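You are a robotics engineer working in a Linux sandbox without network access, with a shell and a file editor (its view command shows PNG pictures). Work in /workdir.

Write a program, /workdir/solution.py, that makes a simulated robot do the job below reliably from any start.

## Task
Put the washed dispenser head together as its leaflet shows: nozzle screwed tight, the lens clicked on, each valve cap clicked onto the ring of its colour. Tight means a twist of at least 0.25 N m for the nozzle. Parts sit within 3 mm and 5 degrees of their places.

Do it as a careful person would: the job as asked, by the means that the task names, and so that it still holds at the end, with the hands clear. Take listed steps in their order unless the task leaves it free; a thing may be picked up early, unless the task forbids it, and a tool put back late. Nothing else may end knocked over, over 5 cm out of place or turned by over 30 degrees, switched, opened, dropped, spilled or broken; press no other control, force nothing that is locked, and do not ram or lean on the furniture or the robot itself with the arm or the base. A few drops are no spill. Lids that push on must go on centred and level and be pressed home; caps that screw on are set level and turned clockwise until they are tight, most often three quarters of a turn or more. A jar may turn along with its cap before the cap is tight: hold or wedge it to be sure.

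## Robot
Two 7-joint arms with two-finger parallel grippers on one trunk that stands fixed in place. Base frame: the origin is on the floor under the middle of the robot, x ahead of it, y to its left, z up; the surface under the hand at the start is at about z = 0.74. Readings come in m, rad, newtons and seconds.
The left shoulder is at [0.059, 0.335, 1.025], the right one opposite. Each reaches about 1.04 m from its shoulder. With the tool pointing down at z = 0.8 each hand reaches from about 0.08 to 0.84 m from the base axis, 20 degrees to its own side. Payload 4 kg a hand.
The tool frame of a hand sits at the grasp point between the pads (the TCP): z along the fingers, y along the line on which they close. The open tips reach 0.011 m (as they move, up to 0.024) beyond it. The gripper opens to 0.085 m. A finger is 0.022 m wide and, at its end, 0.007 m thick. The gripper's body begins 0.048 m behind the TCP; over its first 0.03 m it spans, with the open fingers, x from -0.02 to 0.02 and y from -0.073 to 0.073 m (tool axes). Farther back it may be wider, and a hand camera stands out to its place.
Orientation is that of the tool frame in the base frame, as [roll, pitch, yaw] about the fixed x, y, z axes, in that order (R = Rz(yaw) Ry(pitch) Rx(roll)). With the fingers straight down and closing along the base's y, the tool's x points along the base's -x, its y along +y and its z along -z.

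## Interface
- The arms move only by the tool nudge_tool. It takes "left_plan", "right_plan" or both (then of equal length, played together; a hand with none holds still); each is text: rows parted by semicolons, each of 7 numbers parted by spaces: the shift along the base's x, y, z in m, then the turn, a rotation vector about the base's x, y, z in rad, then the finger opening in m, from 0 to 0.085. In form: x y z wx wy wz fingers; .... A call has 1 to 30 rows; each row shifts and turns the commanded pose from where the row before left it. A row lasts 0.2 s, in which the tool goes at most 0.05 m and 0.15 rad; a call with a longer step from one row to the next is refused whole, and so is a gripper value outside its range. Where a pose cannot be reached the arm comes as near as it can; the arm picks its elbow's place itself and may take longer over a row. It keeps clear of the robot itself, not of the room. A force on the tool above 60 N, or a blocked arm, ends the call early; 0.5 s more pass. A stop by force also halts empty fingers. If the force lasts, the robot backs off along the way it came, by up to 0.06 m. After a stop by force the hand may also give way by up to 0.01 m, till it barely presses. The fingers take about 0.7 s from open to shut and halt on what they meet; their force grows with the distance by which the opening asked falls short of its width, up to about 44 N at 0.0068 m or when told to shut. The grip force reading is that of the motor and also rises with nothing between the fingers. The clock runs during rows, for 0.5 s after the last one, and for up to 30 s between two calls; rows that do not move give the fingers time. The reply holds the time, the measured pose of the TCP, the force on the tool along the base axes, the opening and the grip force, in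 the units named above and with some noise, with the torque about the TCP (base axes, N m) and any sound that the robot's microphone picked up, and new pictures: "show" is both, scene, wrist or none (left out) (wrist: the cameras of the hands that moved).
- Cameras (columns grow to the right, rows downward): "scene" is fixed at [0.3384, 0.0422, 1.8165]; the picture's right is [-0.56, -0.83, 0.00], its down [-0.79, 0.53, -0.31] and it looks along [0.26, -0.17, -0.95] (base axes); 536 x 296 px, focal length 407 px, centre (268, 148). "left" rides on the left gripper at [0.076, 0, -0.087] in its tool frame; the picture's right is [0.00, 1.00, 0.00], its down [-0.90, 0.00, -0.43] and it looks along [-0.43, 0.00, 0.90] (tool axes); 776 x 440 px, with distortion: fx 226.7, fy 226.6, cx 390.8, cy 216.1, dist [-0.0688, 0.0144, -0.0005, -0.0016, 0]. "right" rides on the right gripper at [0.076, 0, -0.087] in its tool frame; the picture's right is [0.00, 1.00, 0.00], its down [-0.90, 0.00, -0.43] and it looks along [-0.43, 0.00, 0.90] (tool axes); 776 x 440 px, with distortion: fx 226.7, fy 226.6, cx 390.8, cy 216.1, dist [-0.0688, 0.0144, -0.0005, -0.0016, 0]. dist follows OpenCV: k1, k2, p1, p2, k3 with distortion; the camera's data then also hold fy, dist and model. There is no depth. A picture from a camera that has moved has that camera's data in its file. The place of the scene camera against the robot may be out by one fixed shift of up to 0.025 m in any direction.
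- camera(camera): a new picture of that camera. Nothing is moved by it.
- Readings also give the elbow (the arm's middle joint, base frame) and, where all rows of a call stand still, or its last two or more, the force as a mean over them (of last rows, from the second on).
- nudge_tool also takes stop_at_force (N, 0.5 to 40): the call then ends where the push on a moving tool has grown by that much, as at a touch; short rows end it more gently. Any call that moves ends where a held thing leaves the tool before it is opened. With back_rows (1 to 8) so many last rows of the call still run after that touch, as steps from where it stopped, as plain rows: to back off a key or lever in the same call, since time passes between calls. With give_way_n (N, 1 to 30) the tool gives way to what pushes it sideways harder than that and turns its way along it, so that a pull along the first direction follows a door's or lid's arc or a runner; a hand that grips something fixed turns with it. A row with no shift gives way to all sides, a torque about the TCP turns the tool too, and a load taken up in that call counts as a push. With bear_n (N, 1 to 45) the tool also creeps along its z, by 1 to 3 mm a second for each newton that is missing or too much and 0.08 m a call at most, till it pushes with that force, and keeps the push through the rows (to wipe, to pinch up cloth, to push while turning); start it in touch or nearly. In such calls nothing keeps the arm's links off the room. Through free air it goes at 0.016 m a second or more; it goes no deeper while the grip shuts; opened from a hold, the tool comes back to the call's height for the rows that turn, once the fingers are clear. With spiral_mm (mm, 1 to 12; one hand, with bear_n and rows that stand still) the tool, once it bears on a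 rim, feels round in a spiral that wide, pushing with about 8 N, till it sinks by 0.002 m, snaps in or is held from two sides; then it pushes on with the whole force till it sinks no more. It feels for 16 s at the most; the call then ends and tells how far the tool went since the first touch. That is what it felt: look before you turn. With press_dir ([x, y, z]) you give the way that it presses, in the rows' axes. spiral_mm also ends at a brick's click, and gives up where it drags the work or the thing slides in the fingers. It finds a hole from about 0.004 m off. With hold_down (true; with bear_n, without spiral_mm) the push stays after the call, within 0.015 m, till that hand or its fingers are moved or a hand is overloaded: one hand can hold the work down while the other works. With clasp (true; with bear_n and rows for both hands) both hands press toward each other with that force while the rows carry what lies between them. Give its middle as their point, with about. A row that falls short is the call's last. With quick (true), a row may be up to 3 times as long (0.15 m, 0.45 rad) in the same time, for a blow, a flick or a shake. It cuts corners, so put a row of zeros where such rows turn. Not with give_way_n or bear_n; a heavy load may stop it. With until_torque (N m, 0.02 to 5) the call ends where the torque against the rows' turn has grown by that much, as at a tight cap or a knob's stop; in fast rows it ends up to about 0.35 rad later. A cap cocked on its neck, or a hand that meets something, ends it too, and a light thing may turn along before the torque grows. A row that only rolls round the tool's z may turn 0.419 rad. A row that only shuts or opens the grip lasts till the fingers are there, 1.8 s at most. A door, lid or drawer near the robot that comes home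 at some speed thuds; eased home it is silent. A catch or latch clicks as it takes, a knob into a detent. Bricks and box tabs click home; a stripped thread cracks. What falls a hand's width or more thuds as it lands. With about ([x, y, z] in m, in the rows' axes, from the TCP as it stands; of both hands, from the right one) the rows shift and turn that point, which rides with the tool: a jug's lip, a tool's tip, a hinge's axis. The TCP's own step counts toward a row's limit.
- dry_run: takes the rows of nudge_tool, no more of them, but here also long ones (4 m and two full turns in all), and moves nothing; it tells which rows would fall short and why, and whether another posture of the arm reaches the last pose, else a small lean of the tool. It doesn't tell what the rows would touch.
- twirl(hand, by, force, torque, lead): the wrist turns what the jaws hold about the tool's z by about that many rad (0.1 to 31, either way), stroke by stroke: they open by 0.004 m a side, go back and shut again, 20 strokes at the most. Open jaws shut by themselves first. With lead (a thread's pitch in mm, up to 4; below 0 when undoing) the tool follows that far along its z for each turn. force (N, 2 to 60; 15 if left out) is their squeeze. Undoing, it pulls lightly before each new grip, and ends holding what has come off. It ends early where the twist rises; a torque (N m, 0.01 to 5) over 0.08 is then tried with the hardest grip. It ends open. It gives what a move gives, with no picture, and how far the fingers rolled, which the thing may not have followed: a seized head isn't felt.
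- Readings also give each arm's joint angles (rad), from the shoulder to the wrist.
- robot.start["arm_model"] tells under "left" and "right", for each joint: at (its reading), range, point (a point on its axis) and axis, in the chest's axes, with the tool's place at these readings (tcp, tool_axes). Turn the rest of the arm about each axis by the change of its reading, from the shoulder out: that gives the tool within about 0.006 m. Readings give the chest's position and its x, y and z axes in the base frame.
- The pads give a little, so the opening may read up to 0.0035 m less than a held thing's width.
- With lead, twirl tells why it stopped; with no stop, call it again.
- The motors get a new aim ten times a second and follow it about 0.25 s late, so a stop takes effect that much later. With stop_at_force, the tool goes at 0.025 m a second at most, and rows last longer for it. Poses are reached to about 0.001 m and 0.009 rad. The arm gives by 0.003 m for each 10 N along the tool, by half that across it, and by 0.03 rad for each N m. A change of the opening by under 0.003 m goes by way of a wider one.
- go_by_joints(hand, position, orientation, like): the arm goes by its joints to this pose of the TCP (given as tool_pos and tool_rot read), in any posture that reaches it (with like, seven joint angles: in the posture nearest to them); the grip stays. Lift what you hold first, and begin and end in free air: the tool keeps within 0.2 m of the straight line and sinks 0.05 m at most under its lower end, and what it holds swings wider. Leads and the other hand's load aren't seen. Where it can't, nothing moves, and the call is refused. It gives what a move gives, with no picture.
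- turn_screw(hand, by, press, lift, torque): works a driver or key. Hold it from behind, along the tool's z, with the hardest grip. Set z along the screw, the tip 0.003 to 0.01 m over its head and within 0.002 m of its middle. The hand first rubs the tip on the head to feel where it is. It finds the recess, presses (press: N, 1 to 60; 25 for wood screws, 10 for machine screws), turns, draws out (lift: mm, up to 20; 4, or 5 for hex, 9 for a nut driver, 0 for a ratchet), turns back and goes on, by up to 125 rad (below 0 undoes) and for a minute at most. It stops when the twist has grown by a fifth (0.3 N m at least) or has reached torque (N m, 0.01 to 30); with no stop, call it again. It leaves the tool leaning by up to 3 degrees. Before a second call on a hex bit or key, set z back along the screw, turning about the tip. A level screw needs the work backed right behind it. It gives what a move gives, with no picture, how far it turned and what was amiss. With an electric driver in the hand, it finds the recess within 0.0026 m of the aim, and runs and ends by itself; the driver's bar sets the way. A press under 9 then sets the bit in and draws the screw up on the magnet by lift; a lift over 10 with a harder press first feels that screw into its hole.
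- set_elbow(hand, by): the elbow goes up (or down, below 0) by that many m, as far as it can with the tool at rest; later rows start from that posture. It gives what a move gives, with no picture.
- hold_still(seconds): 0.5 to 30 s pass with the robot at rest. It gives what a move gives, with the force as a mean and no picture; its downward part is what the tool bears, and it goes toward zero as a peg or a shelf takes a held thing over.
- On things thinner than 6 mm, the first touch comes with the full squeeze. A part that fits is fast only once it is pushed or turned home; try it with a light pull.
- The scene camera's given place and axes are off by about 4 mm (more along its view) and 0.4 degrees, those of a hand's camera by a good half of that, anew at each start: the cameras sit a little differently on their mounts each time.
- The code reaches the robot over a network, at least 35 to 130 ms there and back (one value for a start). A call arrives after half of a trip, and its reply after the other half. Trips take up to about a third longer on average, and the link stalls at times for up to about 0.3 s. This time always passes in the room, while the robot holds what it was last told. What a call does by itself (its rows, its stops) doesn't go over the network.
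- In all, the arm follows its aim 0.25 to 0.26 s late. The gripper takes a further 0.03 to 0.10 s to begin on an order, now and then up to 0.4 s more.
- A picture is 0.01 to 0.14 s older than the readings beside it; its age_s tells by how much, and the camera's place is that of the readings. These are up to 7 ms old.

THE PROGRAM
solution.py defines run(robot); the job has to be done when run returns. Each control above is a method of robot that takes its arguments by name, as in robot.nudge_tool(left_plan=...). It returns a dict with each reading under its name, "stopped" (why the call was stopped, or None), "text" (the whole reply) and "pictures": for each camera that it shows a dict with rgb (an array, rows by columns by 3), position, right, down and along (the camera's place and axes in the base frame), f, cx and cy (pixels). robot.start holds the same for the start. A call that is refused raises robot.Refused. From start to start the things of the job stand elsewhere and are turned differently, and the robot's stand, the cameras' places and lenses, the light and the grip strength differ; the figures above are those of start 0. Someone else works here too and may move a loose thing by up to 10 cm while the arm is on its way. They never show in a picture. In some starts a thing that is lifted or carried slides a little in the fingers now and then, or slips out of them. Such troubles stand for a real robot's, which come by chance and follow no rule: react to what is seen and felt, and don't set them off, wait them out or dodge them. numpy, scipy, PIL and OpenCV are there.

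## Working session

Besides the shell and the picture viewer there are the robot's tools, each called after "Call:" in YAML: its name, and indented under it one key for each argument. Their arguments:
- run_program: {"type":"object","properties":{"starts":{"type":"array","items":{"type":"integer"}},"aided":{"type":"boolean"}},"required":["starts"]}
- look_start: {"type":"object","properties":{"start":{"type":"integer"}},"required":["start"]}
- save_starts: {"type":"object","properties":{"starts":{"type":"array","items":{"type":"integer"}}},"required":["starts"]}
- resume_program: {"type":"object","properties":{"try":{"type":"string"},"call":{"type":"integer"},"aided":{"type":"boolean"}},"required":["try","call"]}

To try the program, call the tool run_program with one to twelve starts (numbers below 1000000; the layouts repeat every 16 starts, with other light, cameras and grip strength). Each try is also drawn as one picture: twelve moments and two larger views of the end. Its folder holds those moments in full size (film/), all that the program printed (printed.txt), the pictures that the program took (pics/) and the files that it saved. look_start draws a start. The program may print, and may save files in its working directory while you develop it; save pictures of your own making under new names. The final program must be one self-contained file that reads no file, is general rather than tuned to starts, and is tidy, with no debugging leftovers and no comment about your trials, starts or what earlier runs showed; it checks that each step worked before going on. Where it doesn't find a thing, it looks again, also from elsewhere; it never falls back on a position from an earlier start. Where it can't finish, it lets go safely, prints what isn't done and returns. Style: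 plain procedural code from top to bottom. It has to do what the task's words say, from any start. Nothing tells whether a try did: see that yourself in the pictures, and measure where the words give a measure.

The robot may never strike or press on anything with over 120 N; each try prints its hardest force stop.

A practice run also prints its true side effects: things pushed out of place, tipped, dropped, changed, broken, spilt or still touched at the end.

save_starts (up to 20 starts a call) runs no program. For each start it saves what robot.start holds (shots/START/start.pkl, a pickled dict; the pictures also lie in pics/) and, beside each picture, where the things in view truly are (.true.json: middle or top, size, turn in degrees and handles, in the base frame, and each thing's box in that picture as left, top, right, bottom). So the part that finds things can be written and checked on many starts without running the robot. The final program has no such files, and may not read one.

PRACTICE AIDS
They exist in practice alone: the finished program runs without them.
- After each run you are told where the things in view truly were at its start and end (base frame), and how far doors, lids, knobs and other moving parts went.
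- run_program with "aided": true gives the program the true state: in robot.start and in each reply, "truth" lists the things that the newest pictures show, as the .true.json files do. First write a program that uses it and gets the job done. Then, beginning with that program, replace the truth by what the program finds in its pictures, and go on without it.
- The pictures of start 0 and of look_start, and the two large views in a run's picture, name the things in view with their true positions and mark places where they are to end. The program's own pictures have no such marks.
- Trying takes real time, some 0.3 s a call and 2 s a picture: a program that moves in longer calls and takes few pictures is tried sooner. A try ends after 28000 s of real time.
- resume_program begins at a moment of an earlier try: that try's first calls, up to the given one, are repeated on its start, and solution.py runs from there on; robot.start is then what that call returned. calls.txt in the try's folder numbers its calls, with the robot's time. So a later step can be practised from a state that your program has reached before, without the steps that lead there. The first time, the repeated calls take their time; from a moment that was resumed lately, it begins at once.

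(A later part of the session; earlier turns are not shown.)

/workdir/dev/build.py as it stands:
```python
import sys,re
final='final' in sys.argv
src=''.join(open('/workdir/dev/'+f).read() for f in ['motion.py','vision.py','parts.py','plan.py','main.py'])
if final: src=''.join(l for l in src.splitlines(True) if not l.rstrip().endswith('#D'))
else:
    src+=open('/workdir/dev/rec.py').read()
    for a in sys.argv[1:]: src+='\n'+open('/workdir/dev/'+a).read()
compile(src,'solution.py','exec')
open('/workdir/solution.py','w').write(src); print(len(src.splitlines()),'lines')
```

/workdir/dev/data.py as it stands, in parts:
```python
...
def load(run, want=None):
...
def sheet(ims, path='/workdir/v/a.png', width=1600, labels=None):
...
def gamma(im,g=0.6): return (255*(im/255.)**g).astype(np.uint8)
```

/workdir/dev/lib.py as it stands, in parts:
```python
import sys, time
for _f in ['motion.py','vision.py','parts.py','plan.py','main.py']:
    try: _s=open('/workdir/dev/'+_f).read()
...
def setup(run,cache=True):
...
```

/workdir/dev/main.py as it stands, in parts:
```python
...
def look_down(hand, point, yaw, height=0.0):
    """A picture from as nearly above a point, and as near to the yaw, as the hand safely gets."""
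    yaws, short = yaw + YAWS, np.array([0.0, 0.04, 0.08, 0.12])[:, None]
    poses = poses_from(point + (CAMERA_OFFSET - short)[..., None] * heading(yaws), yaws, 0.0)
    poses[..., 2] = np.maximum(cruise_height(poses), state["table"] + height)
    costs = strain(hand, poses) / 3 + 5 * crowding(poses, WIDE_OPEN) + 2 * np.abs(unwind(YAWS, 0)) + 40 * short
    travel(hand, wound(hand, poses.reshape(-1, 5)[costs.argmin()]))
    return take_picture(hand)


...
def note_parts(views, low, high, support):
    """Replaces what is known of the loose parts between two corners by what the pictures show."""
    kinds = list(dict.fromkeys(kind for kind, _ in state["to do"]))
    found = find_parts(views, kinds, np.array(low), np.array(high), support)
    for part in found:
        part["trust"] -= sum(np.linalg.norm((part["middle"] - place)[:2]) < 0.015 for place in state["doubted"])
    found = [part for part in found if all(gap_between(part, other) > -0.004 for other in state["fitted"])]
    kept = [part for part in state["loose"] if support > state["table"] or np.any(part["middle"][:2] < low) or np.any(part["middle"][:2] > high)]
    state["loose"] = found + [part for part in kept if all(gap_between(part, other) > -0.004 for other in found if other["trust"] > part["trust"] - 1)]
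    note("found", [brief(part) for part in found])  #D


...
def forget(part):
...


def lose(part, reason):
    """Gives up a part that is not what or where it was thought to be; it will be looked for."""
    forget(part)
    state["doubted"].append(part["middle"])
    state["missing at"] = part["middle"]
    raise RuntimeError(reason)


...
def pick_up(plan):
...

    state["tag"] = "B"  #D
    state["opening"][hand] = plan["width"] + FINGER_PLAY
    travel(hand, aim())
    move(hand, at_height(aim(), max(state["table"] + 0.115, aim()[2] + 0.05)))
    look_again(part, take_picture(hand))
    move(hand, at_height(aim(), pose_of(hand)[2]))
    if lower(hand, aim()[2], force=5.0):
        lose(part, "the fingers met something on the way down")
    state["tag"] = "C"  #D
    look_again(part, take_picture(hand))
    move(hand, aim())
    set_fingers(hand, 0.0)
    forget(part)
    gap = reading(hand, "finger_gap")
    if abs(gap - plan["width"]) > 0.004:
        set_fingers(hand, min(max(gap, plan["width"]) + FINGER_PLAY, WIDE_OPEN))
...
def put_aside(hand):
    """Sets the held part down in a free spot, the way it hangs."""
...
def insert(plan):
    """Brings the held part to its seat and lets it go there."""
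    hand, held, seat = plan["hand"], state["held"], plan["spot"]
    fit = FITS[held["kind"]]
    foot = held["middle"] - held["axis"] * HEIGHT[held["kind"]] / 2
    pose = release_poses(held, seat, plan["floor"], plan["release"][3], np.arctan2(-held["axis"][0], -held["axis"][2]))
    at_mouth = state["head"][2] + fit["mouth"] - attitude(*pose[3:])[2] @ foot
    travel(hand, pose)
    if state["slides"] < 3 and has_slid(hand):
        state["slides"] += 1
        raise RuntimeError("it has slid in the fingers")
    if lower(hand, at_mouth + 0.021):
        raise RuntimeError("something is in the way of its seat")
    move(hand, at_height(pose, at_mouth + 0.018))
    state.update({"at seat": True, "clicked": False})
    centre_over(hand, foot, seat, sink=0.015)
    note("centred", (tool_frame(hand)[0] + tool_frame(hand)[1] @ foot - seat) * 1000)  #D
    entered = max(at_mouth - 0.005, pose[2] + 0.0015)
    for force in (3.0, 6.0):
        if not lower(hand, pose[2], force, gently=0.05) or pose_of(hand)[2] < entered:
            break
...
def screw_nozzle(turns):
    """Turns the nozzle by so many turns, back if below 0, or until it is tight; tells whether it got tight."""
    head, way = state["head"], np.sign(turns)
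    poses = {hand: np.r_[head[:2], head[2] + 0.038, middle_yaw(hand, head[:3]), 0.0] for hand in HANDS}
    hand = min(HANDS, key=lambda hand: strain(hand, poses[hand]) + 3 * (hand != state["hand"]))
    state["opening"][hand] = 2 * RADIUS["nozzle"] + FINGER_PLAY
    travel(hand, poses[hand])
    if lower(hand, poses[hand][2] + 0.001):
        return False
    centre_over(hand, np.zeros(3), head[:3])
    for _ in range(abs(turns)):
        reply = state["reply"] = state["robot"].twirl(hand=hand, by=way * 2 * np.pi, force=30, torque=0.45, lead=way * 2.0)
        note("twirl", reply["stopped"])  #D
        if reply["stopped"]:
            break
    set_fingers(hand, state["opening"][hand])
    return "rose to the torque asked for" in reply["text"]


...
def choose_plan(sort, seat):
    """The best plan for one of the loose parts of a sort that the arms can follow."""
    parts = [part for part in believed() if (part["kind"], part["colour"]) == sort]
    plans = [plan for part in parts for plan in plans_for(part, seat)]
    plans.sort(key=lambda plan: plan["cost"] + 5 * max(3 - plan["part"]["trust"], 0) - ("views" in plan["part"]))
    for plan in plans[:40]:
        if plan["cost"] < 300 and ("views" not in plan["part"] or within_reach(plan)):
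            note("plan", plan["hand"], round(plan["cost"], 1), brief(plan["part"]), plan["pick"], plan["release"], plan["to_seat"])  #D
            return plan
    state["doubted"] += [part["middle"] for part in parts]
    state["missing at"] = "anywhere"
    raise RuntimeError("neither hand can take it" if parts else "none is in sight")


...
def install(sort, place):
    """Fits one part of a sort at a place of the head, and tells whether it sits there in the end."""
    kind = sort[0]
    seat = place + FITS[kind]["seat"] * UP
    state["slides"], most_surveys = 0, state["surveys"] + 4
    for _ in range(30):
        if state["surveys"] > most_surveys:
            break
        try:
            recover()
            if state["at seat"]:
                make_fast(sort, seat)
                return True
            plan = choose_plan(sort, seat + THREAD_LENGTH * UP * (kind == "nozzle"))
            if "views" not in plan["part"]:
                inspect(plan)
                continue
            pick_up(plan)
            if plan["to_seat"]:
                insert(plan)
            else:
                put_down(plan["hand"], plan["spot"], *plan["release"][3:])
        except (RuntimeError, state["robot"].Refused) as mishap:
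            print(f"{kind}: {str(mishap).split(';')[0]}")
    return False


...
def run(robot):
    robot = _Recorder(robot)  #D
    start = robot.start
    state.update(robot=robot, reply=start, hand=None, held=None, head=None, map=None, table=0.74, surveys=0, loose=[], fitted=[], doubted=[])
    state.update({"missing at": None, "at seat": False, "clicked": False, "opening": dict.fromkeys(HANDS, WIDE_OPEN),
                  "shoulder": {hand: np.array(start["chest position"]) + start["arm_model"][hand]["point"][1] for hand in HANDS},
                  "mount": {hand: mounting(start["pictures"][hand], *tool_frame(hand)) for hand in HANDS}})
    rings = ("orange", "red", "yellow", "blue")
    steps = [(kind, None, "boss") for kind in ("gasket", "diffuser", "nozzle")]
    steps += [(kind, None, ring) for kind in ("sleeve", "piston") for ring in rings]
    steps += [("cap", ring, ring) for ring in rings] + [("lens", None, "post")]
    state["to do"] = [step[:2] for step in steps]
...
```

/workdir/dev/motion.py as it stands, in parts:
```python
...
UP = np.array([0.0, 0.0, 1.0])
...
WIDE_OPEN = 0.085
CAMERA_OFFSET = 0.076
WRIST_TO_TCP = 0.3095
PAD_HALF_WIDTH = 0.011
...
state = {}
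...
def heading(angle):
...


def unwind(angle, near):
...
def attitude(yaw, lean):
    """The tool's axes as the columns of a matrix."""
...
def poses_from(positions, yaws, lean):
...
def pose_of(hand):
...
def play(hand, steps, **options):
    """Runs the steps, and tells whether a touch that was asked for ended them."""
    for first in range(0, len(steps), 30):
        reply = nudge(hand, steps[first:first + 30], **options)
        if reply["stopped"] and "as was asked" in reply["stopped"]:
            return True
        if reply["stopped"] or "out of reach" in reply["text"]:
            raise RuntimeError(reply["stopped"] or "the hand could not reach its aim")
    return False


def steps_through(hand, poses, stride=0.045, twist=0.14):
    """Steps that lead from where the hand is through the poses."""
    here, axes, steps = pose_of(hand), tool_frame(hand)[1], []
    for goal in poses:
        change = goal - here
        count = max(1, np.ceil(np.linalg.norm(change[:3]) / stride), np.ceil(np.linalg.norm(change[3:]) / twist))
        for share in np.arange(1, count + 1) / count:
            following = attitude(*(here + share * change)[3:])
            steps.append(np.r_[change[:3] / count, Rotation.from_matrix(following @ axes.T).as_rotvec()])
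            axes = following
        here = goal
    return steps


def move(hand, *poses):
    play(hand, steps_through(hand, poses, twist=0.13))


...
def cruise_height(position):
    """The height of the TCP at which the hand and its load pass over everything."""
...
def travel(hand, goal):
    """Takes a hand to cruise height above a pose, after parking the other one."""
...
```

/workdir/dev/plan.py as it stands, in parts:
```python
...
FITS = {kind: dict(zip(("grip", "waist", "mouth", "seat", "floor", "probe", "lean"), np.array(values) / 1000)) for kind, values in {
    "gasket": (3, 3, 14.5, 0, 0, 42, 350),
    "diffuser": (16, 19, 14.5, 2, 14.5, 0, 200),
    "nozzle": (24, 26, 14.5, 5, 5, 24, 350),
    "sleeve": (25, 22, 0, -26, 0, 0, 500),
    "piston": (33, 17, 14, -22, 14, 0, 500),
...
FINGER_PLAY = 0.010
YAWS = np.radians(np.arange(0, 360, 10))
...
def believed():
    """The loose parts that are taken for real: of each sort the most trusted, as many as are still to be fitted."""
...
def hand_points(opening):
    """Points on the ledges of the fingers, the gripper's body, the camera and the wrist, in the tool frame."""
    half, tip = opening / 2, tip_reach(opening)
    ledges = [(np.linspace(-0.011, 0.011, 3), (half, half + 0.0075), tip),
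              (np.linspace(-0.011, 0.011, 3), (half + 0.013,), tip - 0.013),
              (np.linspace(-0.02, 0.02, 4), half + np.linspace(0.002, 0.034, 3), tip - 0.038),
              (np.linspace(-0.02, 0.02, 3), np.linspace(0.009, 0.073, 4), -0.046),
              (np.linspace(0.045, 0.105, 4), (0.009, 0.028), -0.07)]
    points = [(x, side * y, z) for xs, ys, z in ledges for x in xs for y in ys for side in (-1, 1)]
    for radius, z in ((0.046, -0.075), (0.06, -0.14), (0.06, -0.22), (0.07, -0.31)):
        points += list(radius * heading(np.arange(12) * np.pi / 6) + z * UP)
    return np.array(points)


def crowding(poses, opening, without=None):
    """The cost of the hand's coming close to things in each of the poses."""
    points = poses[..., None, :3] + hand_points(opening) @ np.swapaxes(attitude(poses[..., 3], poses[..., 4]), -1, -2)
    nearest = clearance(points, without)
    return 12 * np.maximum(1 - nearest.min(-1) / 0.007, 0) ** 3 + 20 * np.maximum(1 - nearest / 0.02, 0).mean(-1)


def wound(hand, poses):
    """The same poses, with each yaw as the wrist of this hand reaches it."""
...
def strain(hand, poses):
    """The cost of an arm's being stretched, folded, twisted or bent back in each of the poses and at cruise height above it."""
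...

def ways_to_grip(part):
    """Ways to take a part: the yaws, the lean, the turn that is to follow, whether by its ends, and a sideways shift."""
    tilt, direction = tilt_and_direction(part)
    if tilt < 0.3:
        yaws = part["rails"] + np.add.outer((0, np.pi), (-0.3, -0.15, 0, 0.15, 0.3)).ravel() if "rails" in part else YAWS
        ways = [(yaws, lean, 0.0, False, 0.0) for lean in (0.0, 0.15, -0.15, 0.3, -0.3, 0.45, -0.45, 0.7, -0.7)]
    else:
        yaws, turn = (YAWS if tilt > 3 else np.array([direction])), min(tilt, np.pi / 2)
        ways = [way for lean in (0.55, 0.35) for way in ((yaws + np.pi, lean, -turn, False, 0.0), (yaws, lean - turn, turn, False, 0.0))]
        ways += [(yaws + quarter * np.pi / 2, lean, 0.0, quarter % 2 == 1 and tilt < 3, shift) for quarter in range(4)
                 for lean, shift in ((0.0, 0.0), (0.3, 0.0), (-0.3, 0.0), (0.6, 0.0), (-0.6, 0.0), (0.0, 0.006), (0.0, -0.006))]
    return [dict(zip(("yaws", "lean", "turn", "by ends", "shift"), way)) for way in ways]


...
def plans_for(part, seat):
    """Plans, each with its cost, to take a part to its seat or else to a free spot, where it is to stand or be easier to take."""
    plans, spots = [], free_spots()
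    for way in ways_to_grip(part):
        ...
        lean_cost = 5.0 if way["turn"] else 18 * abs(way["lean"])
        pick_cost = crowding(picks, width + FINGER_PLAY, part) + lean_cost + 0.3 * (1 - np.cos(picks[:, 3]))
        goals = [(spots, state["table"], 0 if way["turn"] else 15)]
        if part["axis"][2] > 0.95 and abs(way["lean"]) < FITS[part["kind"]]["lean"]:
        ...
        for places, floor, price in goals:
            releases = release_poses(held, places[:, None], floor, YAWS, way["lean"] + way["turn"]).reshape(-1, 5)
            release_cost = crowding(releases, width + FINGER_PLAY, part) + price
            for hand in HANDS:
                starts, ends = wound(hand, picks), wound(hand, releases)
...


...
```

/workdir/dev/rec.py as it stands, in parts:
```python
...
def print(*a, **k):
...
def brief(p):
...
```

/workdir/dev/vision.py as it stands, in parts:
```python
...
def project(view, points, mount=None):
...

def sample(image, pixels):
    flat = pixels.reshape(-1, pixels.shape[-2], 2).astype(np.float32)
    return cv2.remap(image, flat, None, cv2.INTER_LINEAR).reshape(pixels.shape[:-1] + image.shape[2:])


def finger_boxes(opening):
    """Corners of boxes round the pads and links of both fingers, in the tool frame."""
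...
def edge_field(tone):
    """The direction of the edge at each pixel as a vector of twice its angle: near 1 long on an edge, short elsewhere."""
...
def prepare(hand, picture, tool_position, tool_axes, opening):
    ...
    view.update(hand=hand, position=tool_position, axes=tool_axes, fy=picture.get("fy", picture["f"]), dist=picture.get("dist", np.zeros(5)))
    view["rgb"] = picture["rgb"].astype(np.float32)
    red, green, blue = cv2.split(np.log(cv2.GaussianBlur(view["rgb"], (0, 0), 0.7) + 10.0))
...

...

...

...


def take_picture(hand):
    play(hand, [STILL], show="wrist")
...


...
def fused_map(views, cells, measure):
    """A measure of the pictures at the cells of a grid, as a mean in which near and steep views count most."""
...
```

```bash
cd /workdir/runs/013_start43; awk '$1>745 && $1<775' log.txt | cut -c1-330; cd /workdir/dev; cat data.py; python - <<'E'
from lib import *
ps=load('013_start43',lambda q: 745<q['read']['t']<795)
for p in ps: print(p['tag'],p['cam'],p['read']['t'],[ (t['name'],np.round(t['centre'],4),t.get('turn')) for t in p['truth'] if 'piston' in t['name'] and t['centre'][0]<0.5])
sheet([gamma(p['rgb'],0.7) for p in ps[:4]],2)
E
```

```text
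 745.8   c384 nudge l 4  [420.2 160.7 916.4] [0.9 0.  0.1] 20.3 [ 0.2  0.4 -0.4  1.9  0.2  0.9 -0.3] 
 747.1 ## plan right 11.10 piston/(419.7 158.7 747 t85 d-20 s0.00 T5.0) [ 0.43  0.16  0.76 -0.36 -0.93] [ 0.34  0.01  0.77 -0.35  0.55] False
 747.1   c385 nudge l 3  [420.  158.5 997.1] [-0.8 -0.4 -0.3] 20.3 [ 0.1  0.3 -0.4  1.7  0.1  1.2 -0.2] 
 749.3   c386 go_by l 1  [ 320.1  519.7 1019.8] [ 0.1 -0.3 -0.4] 20.3 [-1.5  0.2 -1.   1.9  0.1  1.2  2. ] 
 756.5   c387 nudge r 17  [489.6 132.9 923.8] [-0.6 -0.2  0.6] 0.0 [ 0.5  1.  -0.9  0.9  0.8  1.5  1.6] 
 760.6   c388 nudge r 1 {'show': 'wrist'} [489.6 132.8 924.3] [-0.8 -0.8  0. ] 0.0 [ 0.5  1.  -0.9  0.9  0.8  1.5  1.6] 
 761.4 ## seen piston/(419.4 158.5 747 t85 d-20 s0.59 T5.0)
 761.4 ## dry every row is in reach
 761.4 ## plan right 9.60 piston/(419.5 158.5 747 t85 d-20 s0.59 T5.0) [ 0.43  0.16  0.76 -0.36 -0.93] [ 0.34  0.01  0.77 -0.35  0.55] False
 761.4   c390 nudge r 9  [426.  154.9 919.7] [ 0.2 -0.7  1.9] 20.9 [ 0.5  1.4 -1.2  0.3  0.3  1.9  1.8] 
 765.2   c391 nudge r 2  [425.9 156.8 854.2] [ 0.4 -0.7 -0.5] 20.9 [ 0.5  1.5 -1.2  0.4  0.3  1.9  1.9] 
 766.2   c392 nudge r 1 {'show': 'wrist'} [426.1 157.1 854.5] [-1.   0.4 -0.1] 20.9 [ 0.5  1.5 -1.2  0.4  0.3  1.9  1.9] 
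 767.0 ## seen piston/(419.3 158.5 747 t85 d-20 s0.52 T5.0)
 767.0   c393 nudge r 1  [425.1 156.4 854.6] [-0.5  0.7  0.3] 20.9 [ 0.4  1.5 -1.2  0.4  0.3  1.8  1.9] 
 768.0   c394 nudge r 3 {'stop_at_force': 5.0} [424.1 156.5 798.7] [-0.3 -0.3 -0.4] 20.9 [ 0.5  1.6 -1.1  0.4  0.3  1.8  2. ] stopped in row 3 (right hand): TOUCH
 771.1 !! piston: the fingers met something on the way down
 771.1   c395 nudge r 11  [ 425.6  157.3 1000.2] [ 1.1 -0.2  0.1] 20.9 [ 0.6  0.9 -0.9  0.8  0.7  1.6  1.5] 
 773.9   c396 go_by r 1  [ 319.8 -519.8 1019.7] [-0.9 -0.2  0.7] 20.9 [-1.4  0.1 -0.8  1.9  0.1  1.2  2.1] 
import pickle, cv2, numpy as np, glob
def load(run, want=None):
    out=[]
    with open(f'/workdir/runs/{run}/pics.rec','rb') as f:
        while True:
            try: q=pickle.load(f)
            except EOFError: break
            q['i']=len(out); q['run']=run
            if want is None or want(q): q['rgb']=cv2.imdecode(q.pop('png'),cv2.IMREAD_COLOR)
            out.append(q)
    return [q for q in out if 'rgb' in q]
def sheet(ims, path='/workdir/v/a.png', width=1600, labels=None):
    W=max(i.shape[1] for i in ims); H=max(i.shape[0] for i in ims); nc=min(len(ims),max(1,width//W))
    out=np.zeros((H*((len(ims)+nc-1)//nc),W*nc,3),np.uint8)
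    for k,i in enumerate(ims):
        if i.ndim==2: i=np.dstack([i]*3)
        out[H*(k//nc):H*(k//nc)+i.shape[0],W*(k%nc):W*(k%nc)+i.shape[1]]=i
        if labels: cv2.putText(out,str(labels[k]),(W*(k%nc)+2,H*(k//nc)+11),0,0.38,(255,255,0),1,cv2.LINE_AA)
    cv2.imwrite(path,out[:,:,::-1])
def crop(im,uv,half,scale):
    M=np.array([[scale,0,(half-uv[0])*scale],[0,scale,(half-uv[1])*scale]],float)
    return cv2.warpAffine(im,M,(int(2*half*scale),)*2,flags=cv2.INTER_CUBIC)
def gamma(im,g=0.6): return (255*(im/255.)**g).astype(np.uint8)
A right 761.4 [('valve piston', array([0.42, 0.16, 0.75]), None)]
B right 767.0 [('valve piston', array([0.42, 0.16, 0.75]), None)]
around left 784.6 [('valve piston', array([0.42, 0.16, 0.75]), None)]
around left 787.0 [('valve piston', array([0.42, 0.16, 0.75]), None)]
around left 790.1 [('valve piston', array([0.42, 0.16, 0.75]), None)]
around left 792.6 [('valve piston', array([0.42, 0.16, 0.75]), None)]Traceback (most recent call last):
  File "<stdin>", line 4, in <module>
  File "/workdir/dev/data.py", line 19, in sheet
    cv2.imwrite(path,out[:,:,::-1])
    ~~~~~~~~~~~^^^^^^^^^^^^^^^^^^^^
cv2.error: OpenCV(4.12.0) :-1: error: (-5:Bad argument) in function 'imwrite'
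> Overload resolution failed:
>  - Expected 'filename' to be a str or path-like object
>  - Expected 'filename' to be a str or path-like object
```

```bash
cd /workdir/dev; mkdir -p old/v13; cp motion.py vision.py parts.py plan.py main.py old/v13/; python - <<'E'
import re
def sub(f,a,b,n=1):
    s=open(f).read(); assert s.count(a)>=1,(f,a); assert n!=1 or s.count(a)==1,(f,a,s.count(a)); open(f,'w').write(s.replace(a,b))
# memory
sub('vision.py','''def sample(image, pixels):
    flat = pixels.reshape(-1, pixels.shape[-2], 2).astype(np.float32)
    return cv2.remap(image, flat, None, cv2.INTER_LINEAR).reshape(pixels.shape[:-1] + image.shape[2:])
''','''def packed(image):
    """An image with values between -8 and 8 in a form that takes little memory."""
    return np.round(image * 4096).astype(np.int16)


def sample(image, pixels):
    """The values of a packed image at the pixels."""
    flat = pixels.reshape(-1, pixels.shape[-2], 2).astype(np.float32)
    return cv2.remap(image, flat, None, cv2.INTER_LINEAR).reshape(pixels.shape[:-1] + image.shape[2:]) * np.float32(1 / 4096)
''')
s=open('vision.py').read()
a=s.index('    view["rgb"] = picture["rgb"].astype'); b=s.index('def take_picture')
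s=s[:a]+'''    rgb = picture["rgb"][:int(view["cy"] + 0.6 * view["fy"])].astype(np.float32)
    red, green, blue = cv2.split(np.log(cv2.GaussianBlur(rgb, (0, 0), 0.7) + 10.0))
    tone = np.dstack([(red + green + blue) / 3, green - red, blue - green])

    clear = np.zeros(red.shape, np.uint8)
    clear[2:int(view["cy"] + 0.55 * view["fy"]), 2:-2] = 1
    for box in finger_boxes(opening):
        corners = project(view, tool_position + box @ tool_axes.T)
        cv2.fillConvexPoly(clear, cv2.convexHull(np.round(corners).astype(np.int32)), 0)
    view["clear"] = packed(cv2.erode(clear, np.ones((5, 5), np.uint8)).astype(np.float32))

    cool = tone[(clear > 0) & (tone[..., 1] > 0.03) & (tone[..., 2] > -0.03)]
    view["table_tone"] = np.median(cool if len(cool) > 500 else tone[clear > 0], axis=0)
    view.update(rgb=packed(rgb / 64), tone=packed(tone), edges=packed(edge_field(tone) * (view["clear"] > 0)[..., None]))
    return view


'''+s[b:]
open('vision.py','w').write(s)
# reach
sub('motion.py','''        if reply["stopped"] or "out of reach" in reply["text"]:
            raise RuntimeError(reply["stopped"] or "the hand could not reach its aim")
''','''        if reply["stopped"]:
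            raise RuntimeError(reply["stopped"])
''')
sub('motion.py','''    play(hand, steps_through(hand, poses, twist=0.13))
''','''    play(hand, steps_through(hand, poses))
    if np.any(np.abs(pose_of(hand) - poses[-1]) > (0.008, 0.008, 0.008, 0.08, 0.08)):
        raise RuntimeError("the hand could not reach its aim")
''')
sub('motion.py','stride=0.045, twist=0.14','stride=0.045, twist=0.13')
sub('motion.py','CAMERA_OFFSET = 0.076\n','CAMERA_PLACE = np.array([0.076, 0.0, -0.087])\n')
sub('main.py','''    yaws, short = yaw + YAWS, np.array([0.0, 0.04, 0.08, 0.12])[:, None]
    poses = poses_from(point + (CAMERA_OFFSET - short)[..., None] * heading(yaws), yaws, 0.0)
    poses[..., 2] = np.maximum(cruise_height(poses), state["table"] + height)
    costs = strain(hand, poses) / 3 + 5 * crowding(poses, WIDE_OPEN) + 2 * np.abs(unwind(YAWS, 0)) + 40 * short
    travel(hand, wound(hand, poses.reshape(-1, 5)[costs.argmin()]))
''','''    yaws, short, lean = np.reshape(np.meshgrid(yaw + YAWS, (0.0, 0.04, 0.08, 0.12), (0.0, -0.45)), (3, -1))
    poses = poses_from(point - attitude(yaws, lean) @ CAMERA_PLACE - short[:, None] * heading(yaws), yaws, lean)
    poses[:, 2] = np.maximum(cruise_height(poses), state["table"] + height)
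    costs = strain(hand, poses) / 3 + 5 * crowding(poses, WIDE_OPEN) + 2 * np.abs(unwind(yaws - yaw, 0)) + 40 * short + 15 * np.abs(lean)
    travel(hand, wound(hand, poses[costs.argmin()]))
''')
# dense wrist
sub('plan.py','''    for radius, z in ((0.046, -0.075), (0.06, -0.14), (0.06, -0.22), (0.07, -0.31)):
        points += list(radius * heading(np.arange(12) * np.pi / 6) + z * UP)
''','''    for back in np.arange(0.075, 0.32, 0.03):
        points += list(np.interp(back, (0.075, 0.14, 0.22, 0.31), (0.046, 0.06, 0.06, 0.07)) * heading(np.arange(12) * np.pi / 6) - back * UP)
''')
sub('plan.py','20 * np.maximum(1 - nearest / 0.02, 0).mean(-1)','0.15 * np.maximum(1 - nearest / 0.02, 0).sum(-1)')
sub('plan.py','''def ways_to_grip(part):''','''def wariness(poses):
    """The cost of coming back to places where something went wrong, above all with the hand turned as it was then."""
    change = poses[:, None] - np.reshape(state["mishaps"], (-1, 5))
    near = np.linalg.norm(change[..., :2], axis=-1) < 0.02
    return (near * (1 + 4 * (np.abs(unwind(change[..., 3], 0)) < 0.25) * (np.abs(change[..., 4]) < 0.1))).sum(-1)


def ways_to_grip(part):''')
sub('plan.py','part) + lean_cost + 0.3','part) + wariness(picks) + lean_cost + 0.3')
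sub('plan.py','''            release_cost = crowding(releases, width + FINGER_PLAY, part) + price
''','''            top_away = (attitude(*releases.T[3:]) @ held["axis"])[:, 0]
            release_cost = crowding(releases, width + FINGER_PLAY, part) + wariness(releases) + 4 * top_away + price
''')
sub('plan.py','0 if way["turn"] else 15)]','0 if way["turn"] else 15 + 4 * (part["axis"][2] < 0.9))]')
# doubts
sub('main.py','''        part["trust"] -= sum(np.linalg.norm((part["middle"] - place)[:2]) < 0.015 for place in state["doubted"])
    found = [part for part in found if all(''','''        part["trust"] -= sum(doubt for place, doubt in state["doubts"] if np.linalg.norm((part["middle"] - place)[:2]) < 0.015)
    found = [part for part in found if part["trust"] > 0.5 and all(''')
sub('main.py','''def lose(part, reason):''','''def lose(part, reason, doubt=1.0):''')
sub('main.py','''    state["doubted"].append(part["middle"])
''','''    state["doubts"].append((part["middle"], doubt))
''')
sub('main.py','''on the way down")''','''on the way down", doubt=0.3)''')
sub('main.py','''    state["doubted"] += [part["middle"] for part in parts]
    state["missing at"] = "anywhere"
    raise RuntimeError("neither hand can take it" if parts else "none is in sight")
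''','''    for part in parts:
        forget(part)
    raise RuntimeError("neither hand can take it")
''')
sub('main.py','''    plans = [plan for part in parts for plan in plans_for(part, seat)]
''','''    if not parts:
        state["missing at"] = "anywhere"
        raise RuntimeError("none is in sight")
    plans = [plan for part in parts for plan in plans_for(part, seat)]
''')
sub('main.py','''        state["slides"] += 1
        raise RuntimeError("it has slid in the fingers")
''','''        state["slides"] += 1
        print(f"{held['kind']}: it has slid in the fingers")
        return put_aside(hand)
''')
sub('main.py','''    state["slides"], most_surveys = 0, state["surveys"] + 4
''','''    state["slides"], state["mishaps"], most_surveys = 0, [], state["surveys"] + 4
''')
sub('main.py','''            print(f"{kind}: {str(mishap).split(';')[0]}")
''','''            print(f"{kind}: {str(mishap).split(';')[0]}")
            state["mishaps"].append(pose_of(state["hand"]))
''')
sub('main.py','fitted=[], doubted=[])','fitted=[], doubts=[])')
sub('lib.py','doubted=[]','doubts=[],mishaps=[]')
E
grep -n "CAMERA_OFFSET\|doubted" motion.py vision.py parts.py plan.py main.py
cat > t34.py <<'E'
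from lib import *
import time
V=setup('013_start41'); part=[p for p in believed() if p['kind']=='diffuser'][0]; print(brief(part), state['head'])
for p in believed(): print(brief(p))
t=time.time(); P=sorted(plans_for(part,state['head'][:3]+FITS['diffuser']['seat']*UP),key=lambda p:p['cost']); print(time.time()-t)
for p in P[:4]: print(p['hand'],'%.1f'%p['cost'],p['pick'],p['release'],p['to_seat'],crowding(p['pick'],p['width']+.01,part),crowding(p['release'],p['width']+.01,part))
E
OMP_NUM_THREADS=1 /usr/bin/time -v python t34.py 2>&1 | egrep -v "^\s+[A-LN-Z]|Major|Minor"; awk '$1>190 && $1<205' ../runs/013_start41/log.txt | grep "##" | cut -c1-250
```

```text
bash: line 258: /usr/bin/time: No such file or directory
 191.2 ## centred [ 0.41  0.29 17.8 ]
 192.9 ## down 3.00 [ 0.31 -0.01  7.3 ] 0.06 [-0.4  0.6 -0.2]
 198.9 ## felt gasket 3.00 -0.25 False
 198.9 ## plan right 64.40 diffuser/(653.0 -71.1 754 t0 d0 s0.55 T4.6) [ 0.65 -0.07  0.77 -1.22 -0.15] [ 0.63  0.03  0.84 -1.4  -0.15] True
 203.0 ## seen diffuser/(653.0 -71.1 754 t0 d0 s0.62 T4.6)
 203.0 ## dry every row is in reach
 203.0 ## plan right 64.10 diffuser/(653.0 -71.1 754 t0 d0 s0.62 T4.6) [ 0.65 -0.07  0.77 -1.22 -0.15] [ 0.63  0.03  0.84 -1.4  -0.15] True
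```

```bash
cd /workdir/dev; cat >> t34.py <<'E'
import resource; print(resource.getrusage(resource.RUSAGE_SELF).ru_maxrss/1e3,'MB')
D,cells=state['map']
im=np.clip(np.dstack([(D[...,k]<0)*200 for k in range(3)]),0,255).astype(np.uint8)
ort=fused_map(V,cells,lambda v,px: sample(v['rgb'],px)*64).astype(np.uint8)
sheet([cv2.resize(gamma(ort),None,fx=1.2,fy=1.2),cv2.resize(im,None,fx=1.2,fy=1.2)])
E
OMP_NUM_THREADS=1 python t34.py
```

```text
diffuser/(653.0 -71.1 754 t0 d0 s0.55 T4.6) [0.63 0.03 0.8  0.  ]
gasket/(715.5 -179.5 753 t0 d0 s0.81 T6.7)
diffuser/(653.0 -71.1 754 t0 d0 s0.55 T4.6)
nozzle/(711.0 -417.0 772 t0 d0 s0.68 T7.3)
sleeve/(474.6 43.4 760 t0 d0 s0.65 T5.3)
sleeve/(519.7 299.6 760 t0 d0 s0.59 T4.8)
sleeve/(506.9 149.7 760 t0 d0 s0.46 T3.4)
sleeve/(758.0 142.9 760 t0 d0 s0.43 T3.2)
piston/(617.8 329.2 764 t0 d0 s0.55 T4.3)
piston/(783.2 420.5 764 t0 d0 s0.51 T4.0)
piston/(759.4 364.1 764 t0 d0 s0.52 T3.8)
piston/(625.5 294.3 764 t0 d0 s0.50 T3.6)
cap/ora(478.0 -3.1 756 t0 d0 s0.75 T6.6)
cap/red(480.4 -210.2 756 t0 d0 s0.72 T6.0)
cap/yel(808.2 -286.9 756 t0 d-180 s0.66 T6.3)
cap/blu(774.8 28.2 756 t0 d0 s0.69 T5.7)
lens/(699.0 -112.0 751 t0 d0 s0.70 T4.0)
0.4512763023376465
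right 65.5 [ 0.65 -0.07  0.77 -1.22 -0.15] [ 0.63  0.03  0.84 -1.4  -0.15] True 60.86169813300904 0.0
right 65.7 [ 0.65 -0.07  0.77 -1.22 -0.15] [ 0.63  0.03  0.84 -1.92 -0.15] True 60.86169813300904 0.0
right 66.0 [ 0.65 -0.07  0.77 -4.36  0.15] [ 0.63  0.03  0.84 -4.36  0.15] True 60.861698133009035 0.0
right 66.8 [ 0.65 -0.07  0.77 -4.36  0.15] [ 0.63  0.03  0.84 -0.52  0.15] True 60.861698133009035 0.0
343.32 MB
```

View /workdir/v/a.png

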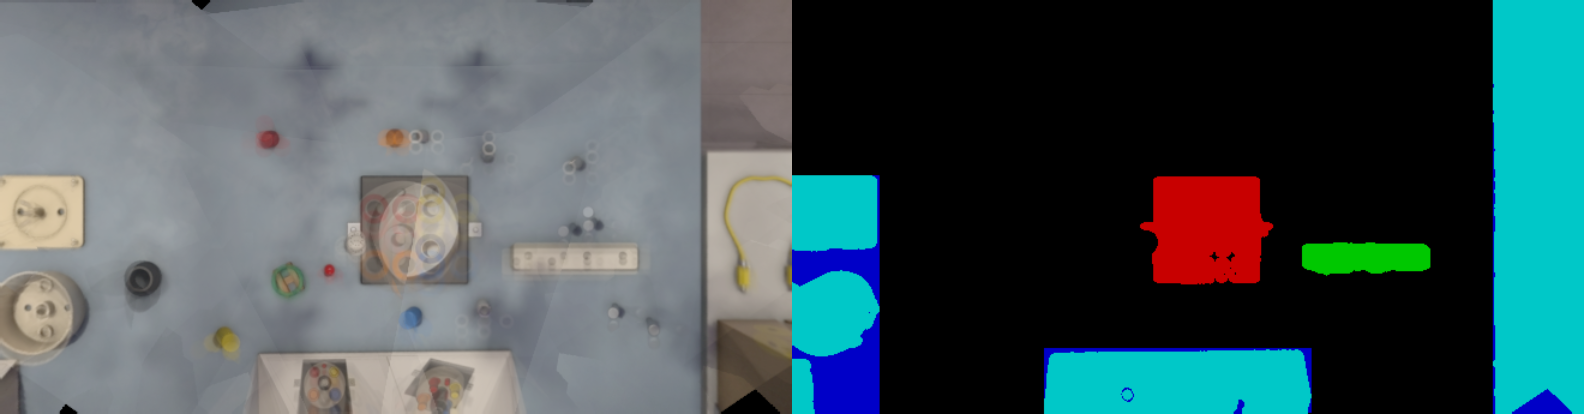

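```bash
cd /workdir/dev; OMP_NUM_THREADS=1 python t31.py n 013_start43 013_start29 2>&1 | cut -c1-150; python build.py; (setsid nohup sh -c 'while true; do echo $(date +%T) $(free -m | awk "/Mem/{print \$3}") $(ps -eo rss --sort=-rss | sed -n 2p) >> /tmp/mem.log; sleep 5; done' >/dev/null 2>&1 &)
```

```text
013_start43
   16
   weak piston/(549.4 309.7 747 t85 d-17 s0.35 T2.9)L-0.14 h185 c0.12
   false piston/(893.9 598.1 764 t0 d0 s0.34 T2.3)L-0.63 h166 c0.05
   false piston/(899.9 560.2 747 t85 d3 s0.44 T2.1)L-0.53 h176 c0.05
013_start29
   16
1289 lines
```

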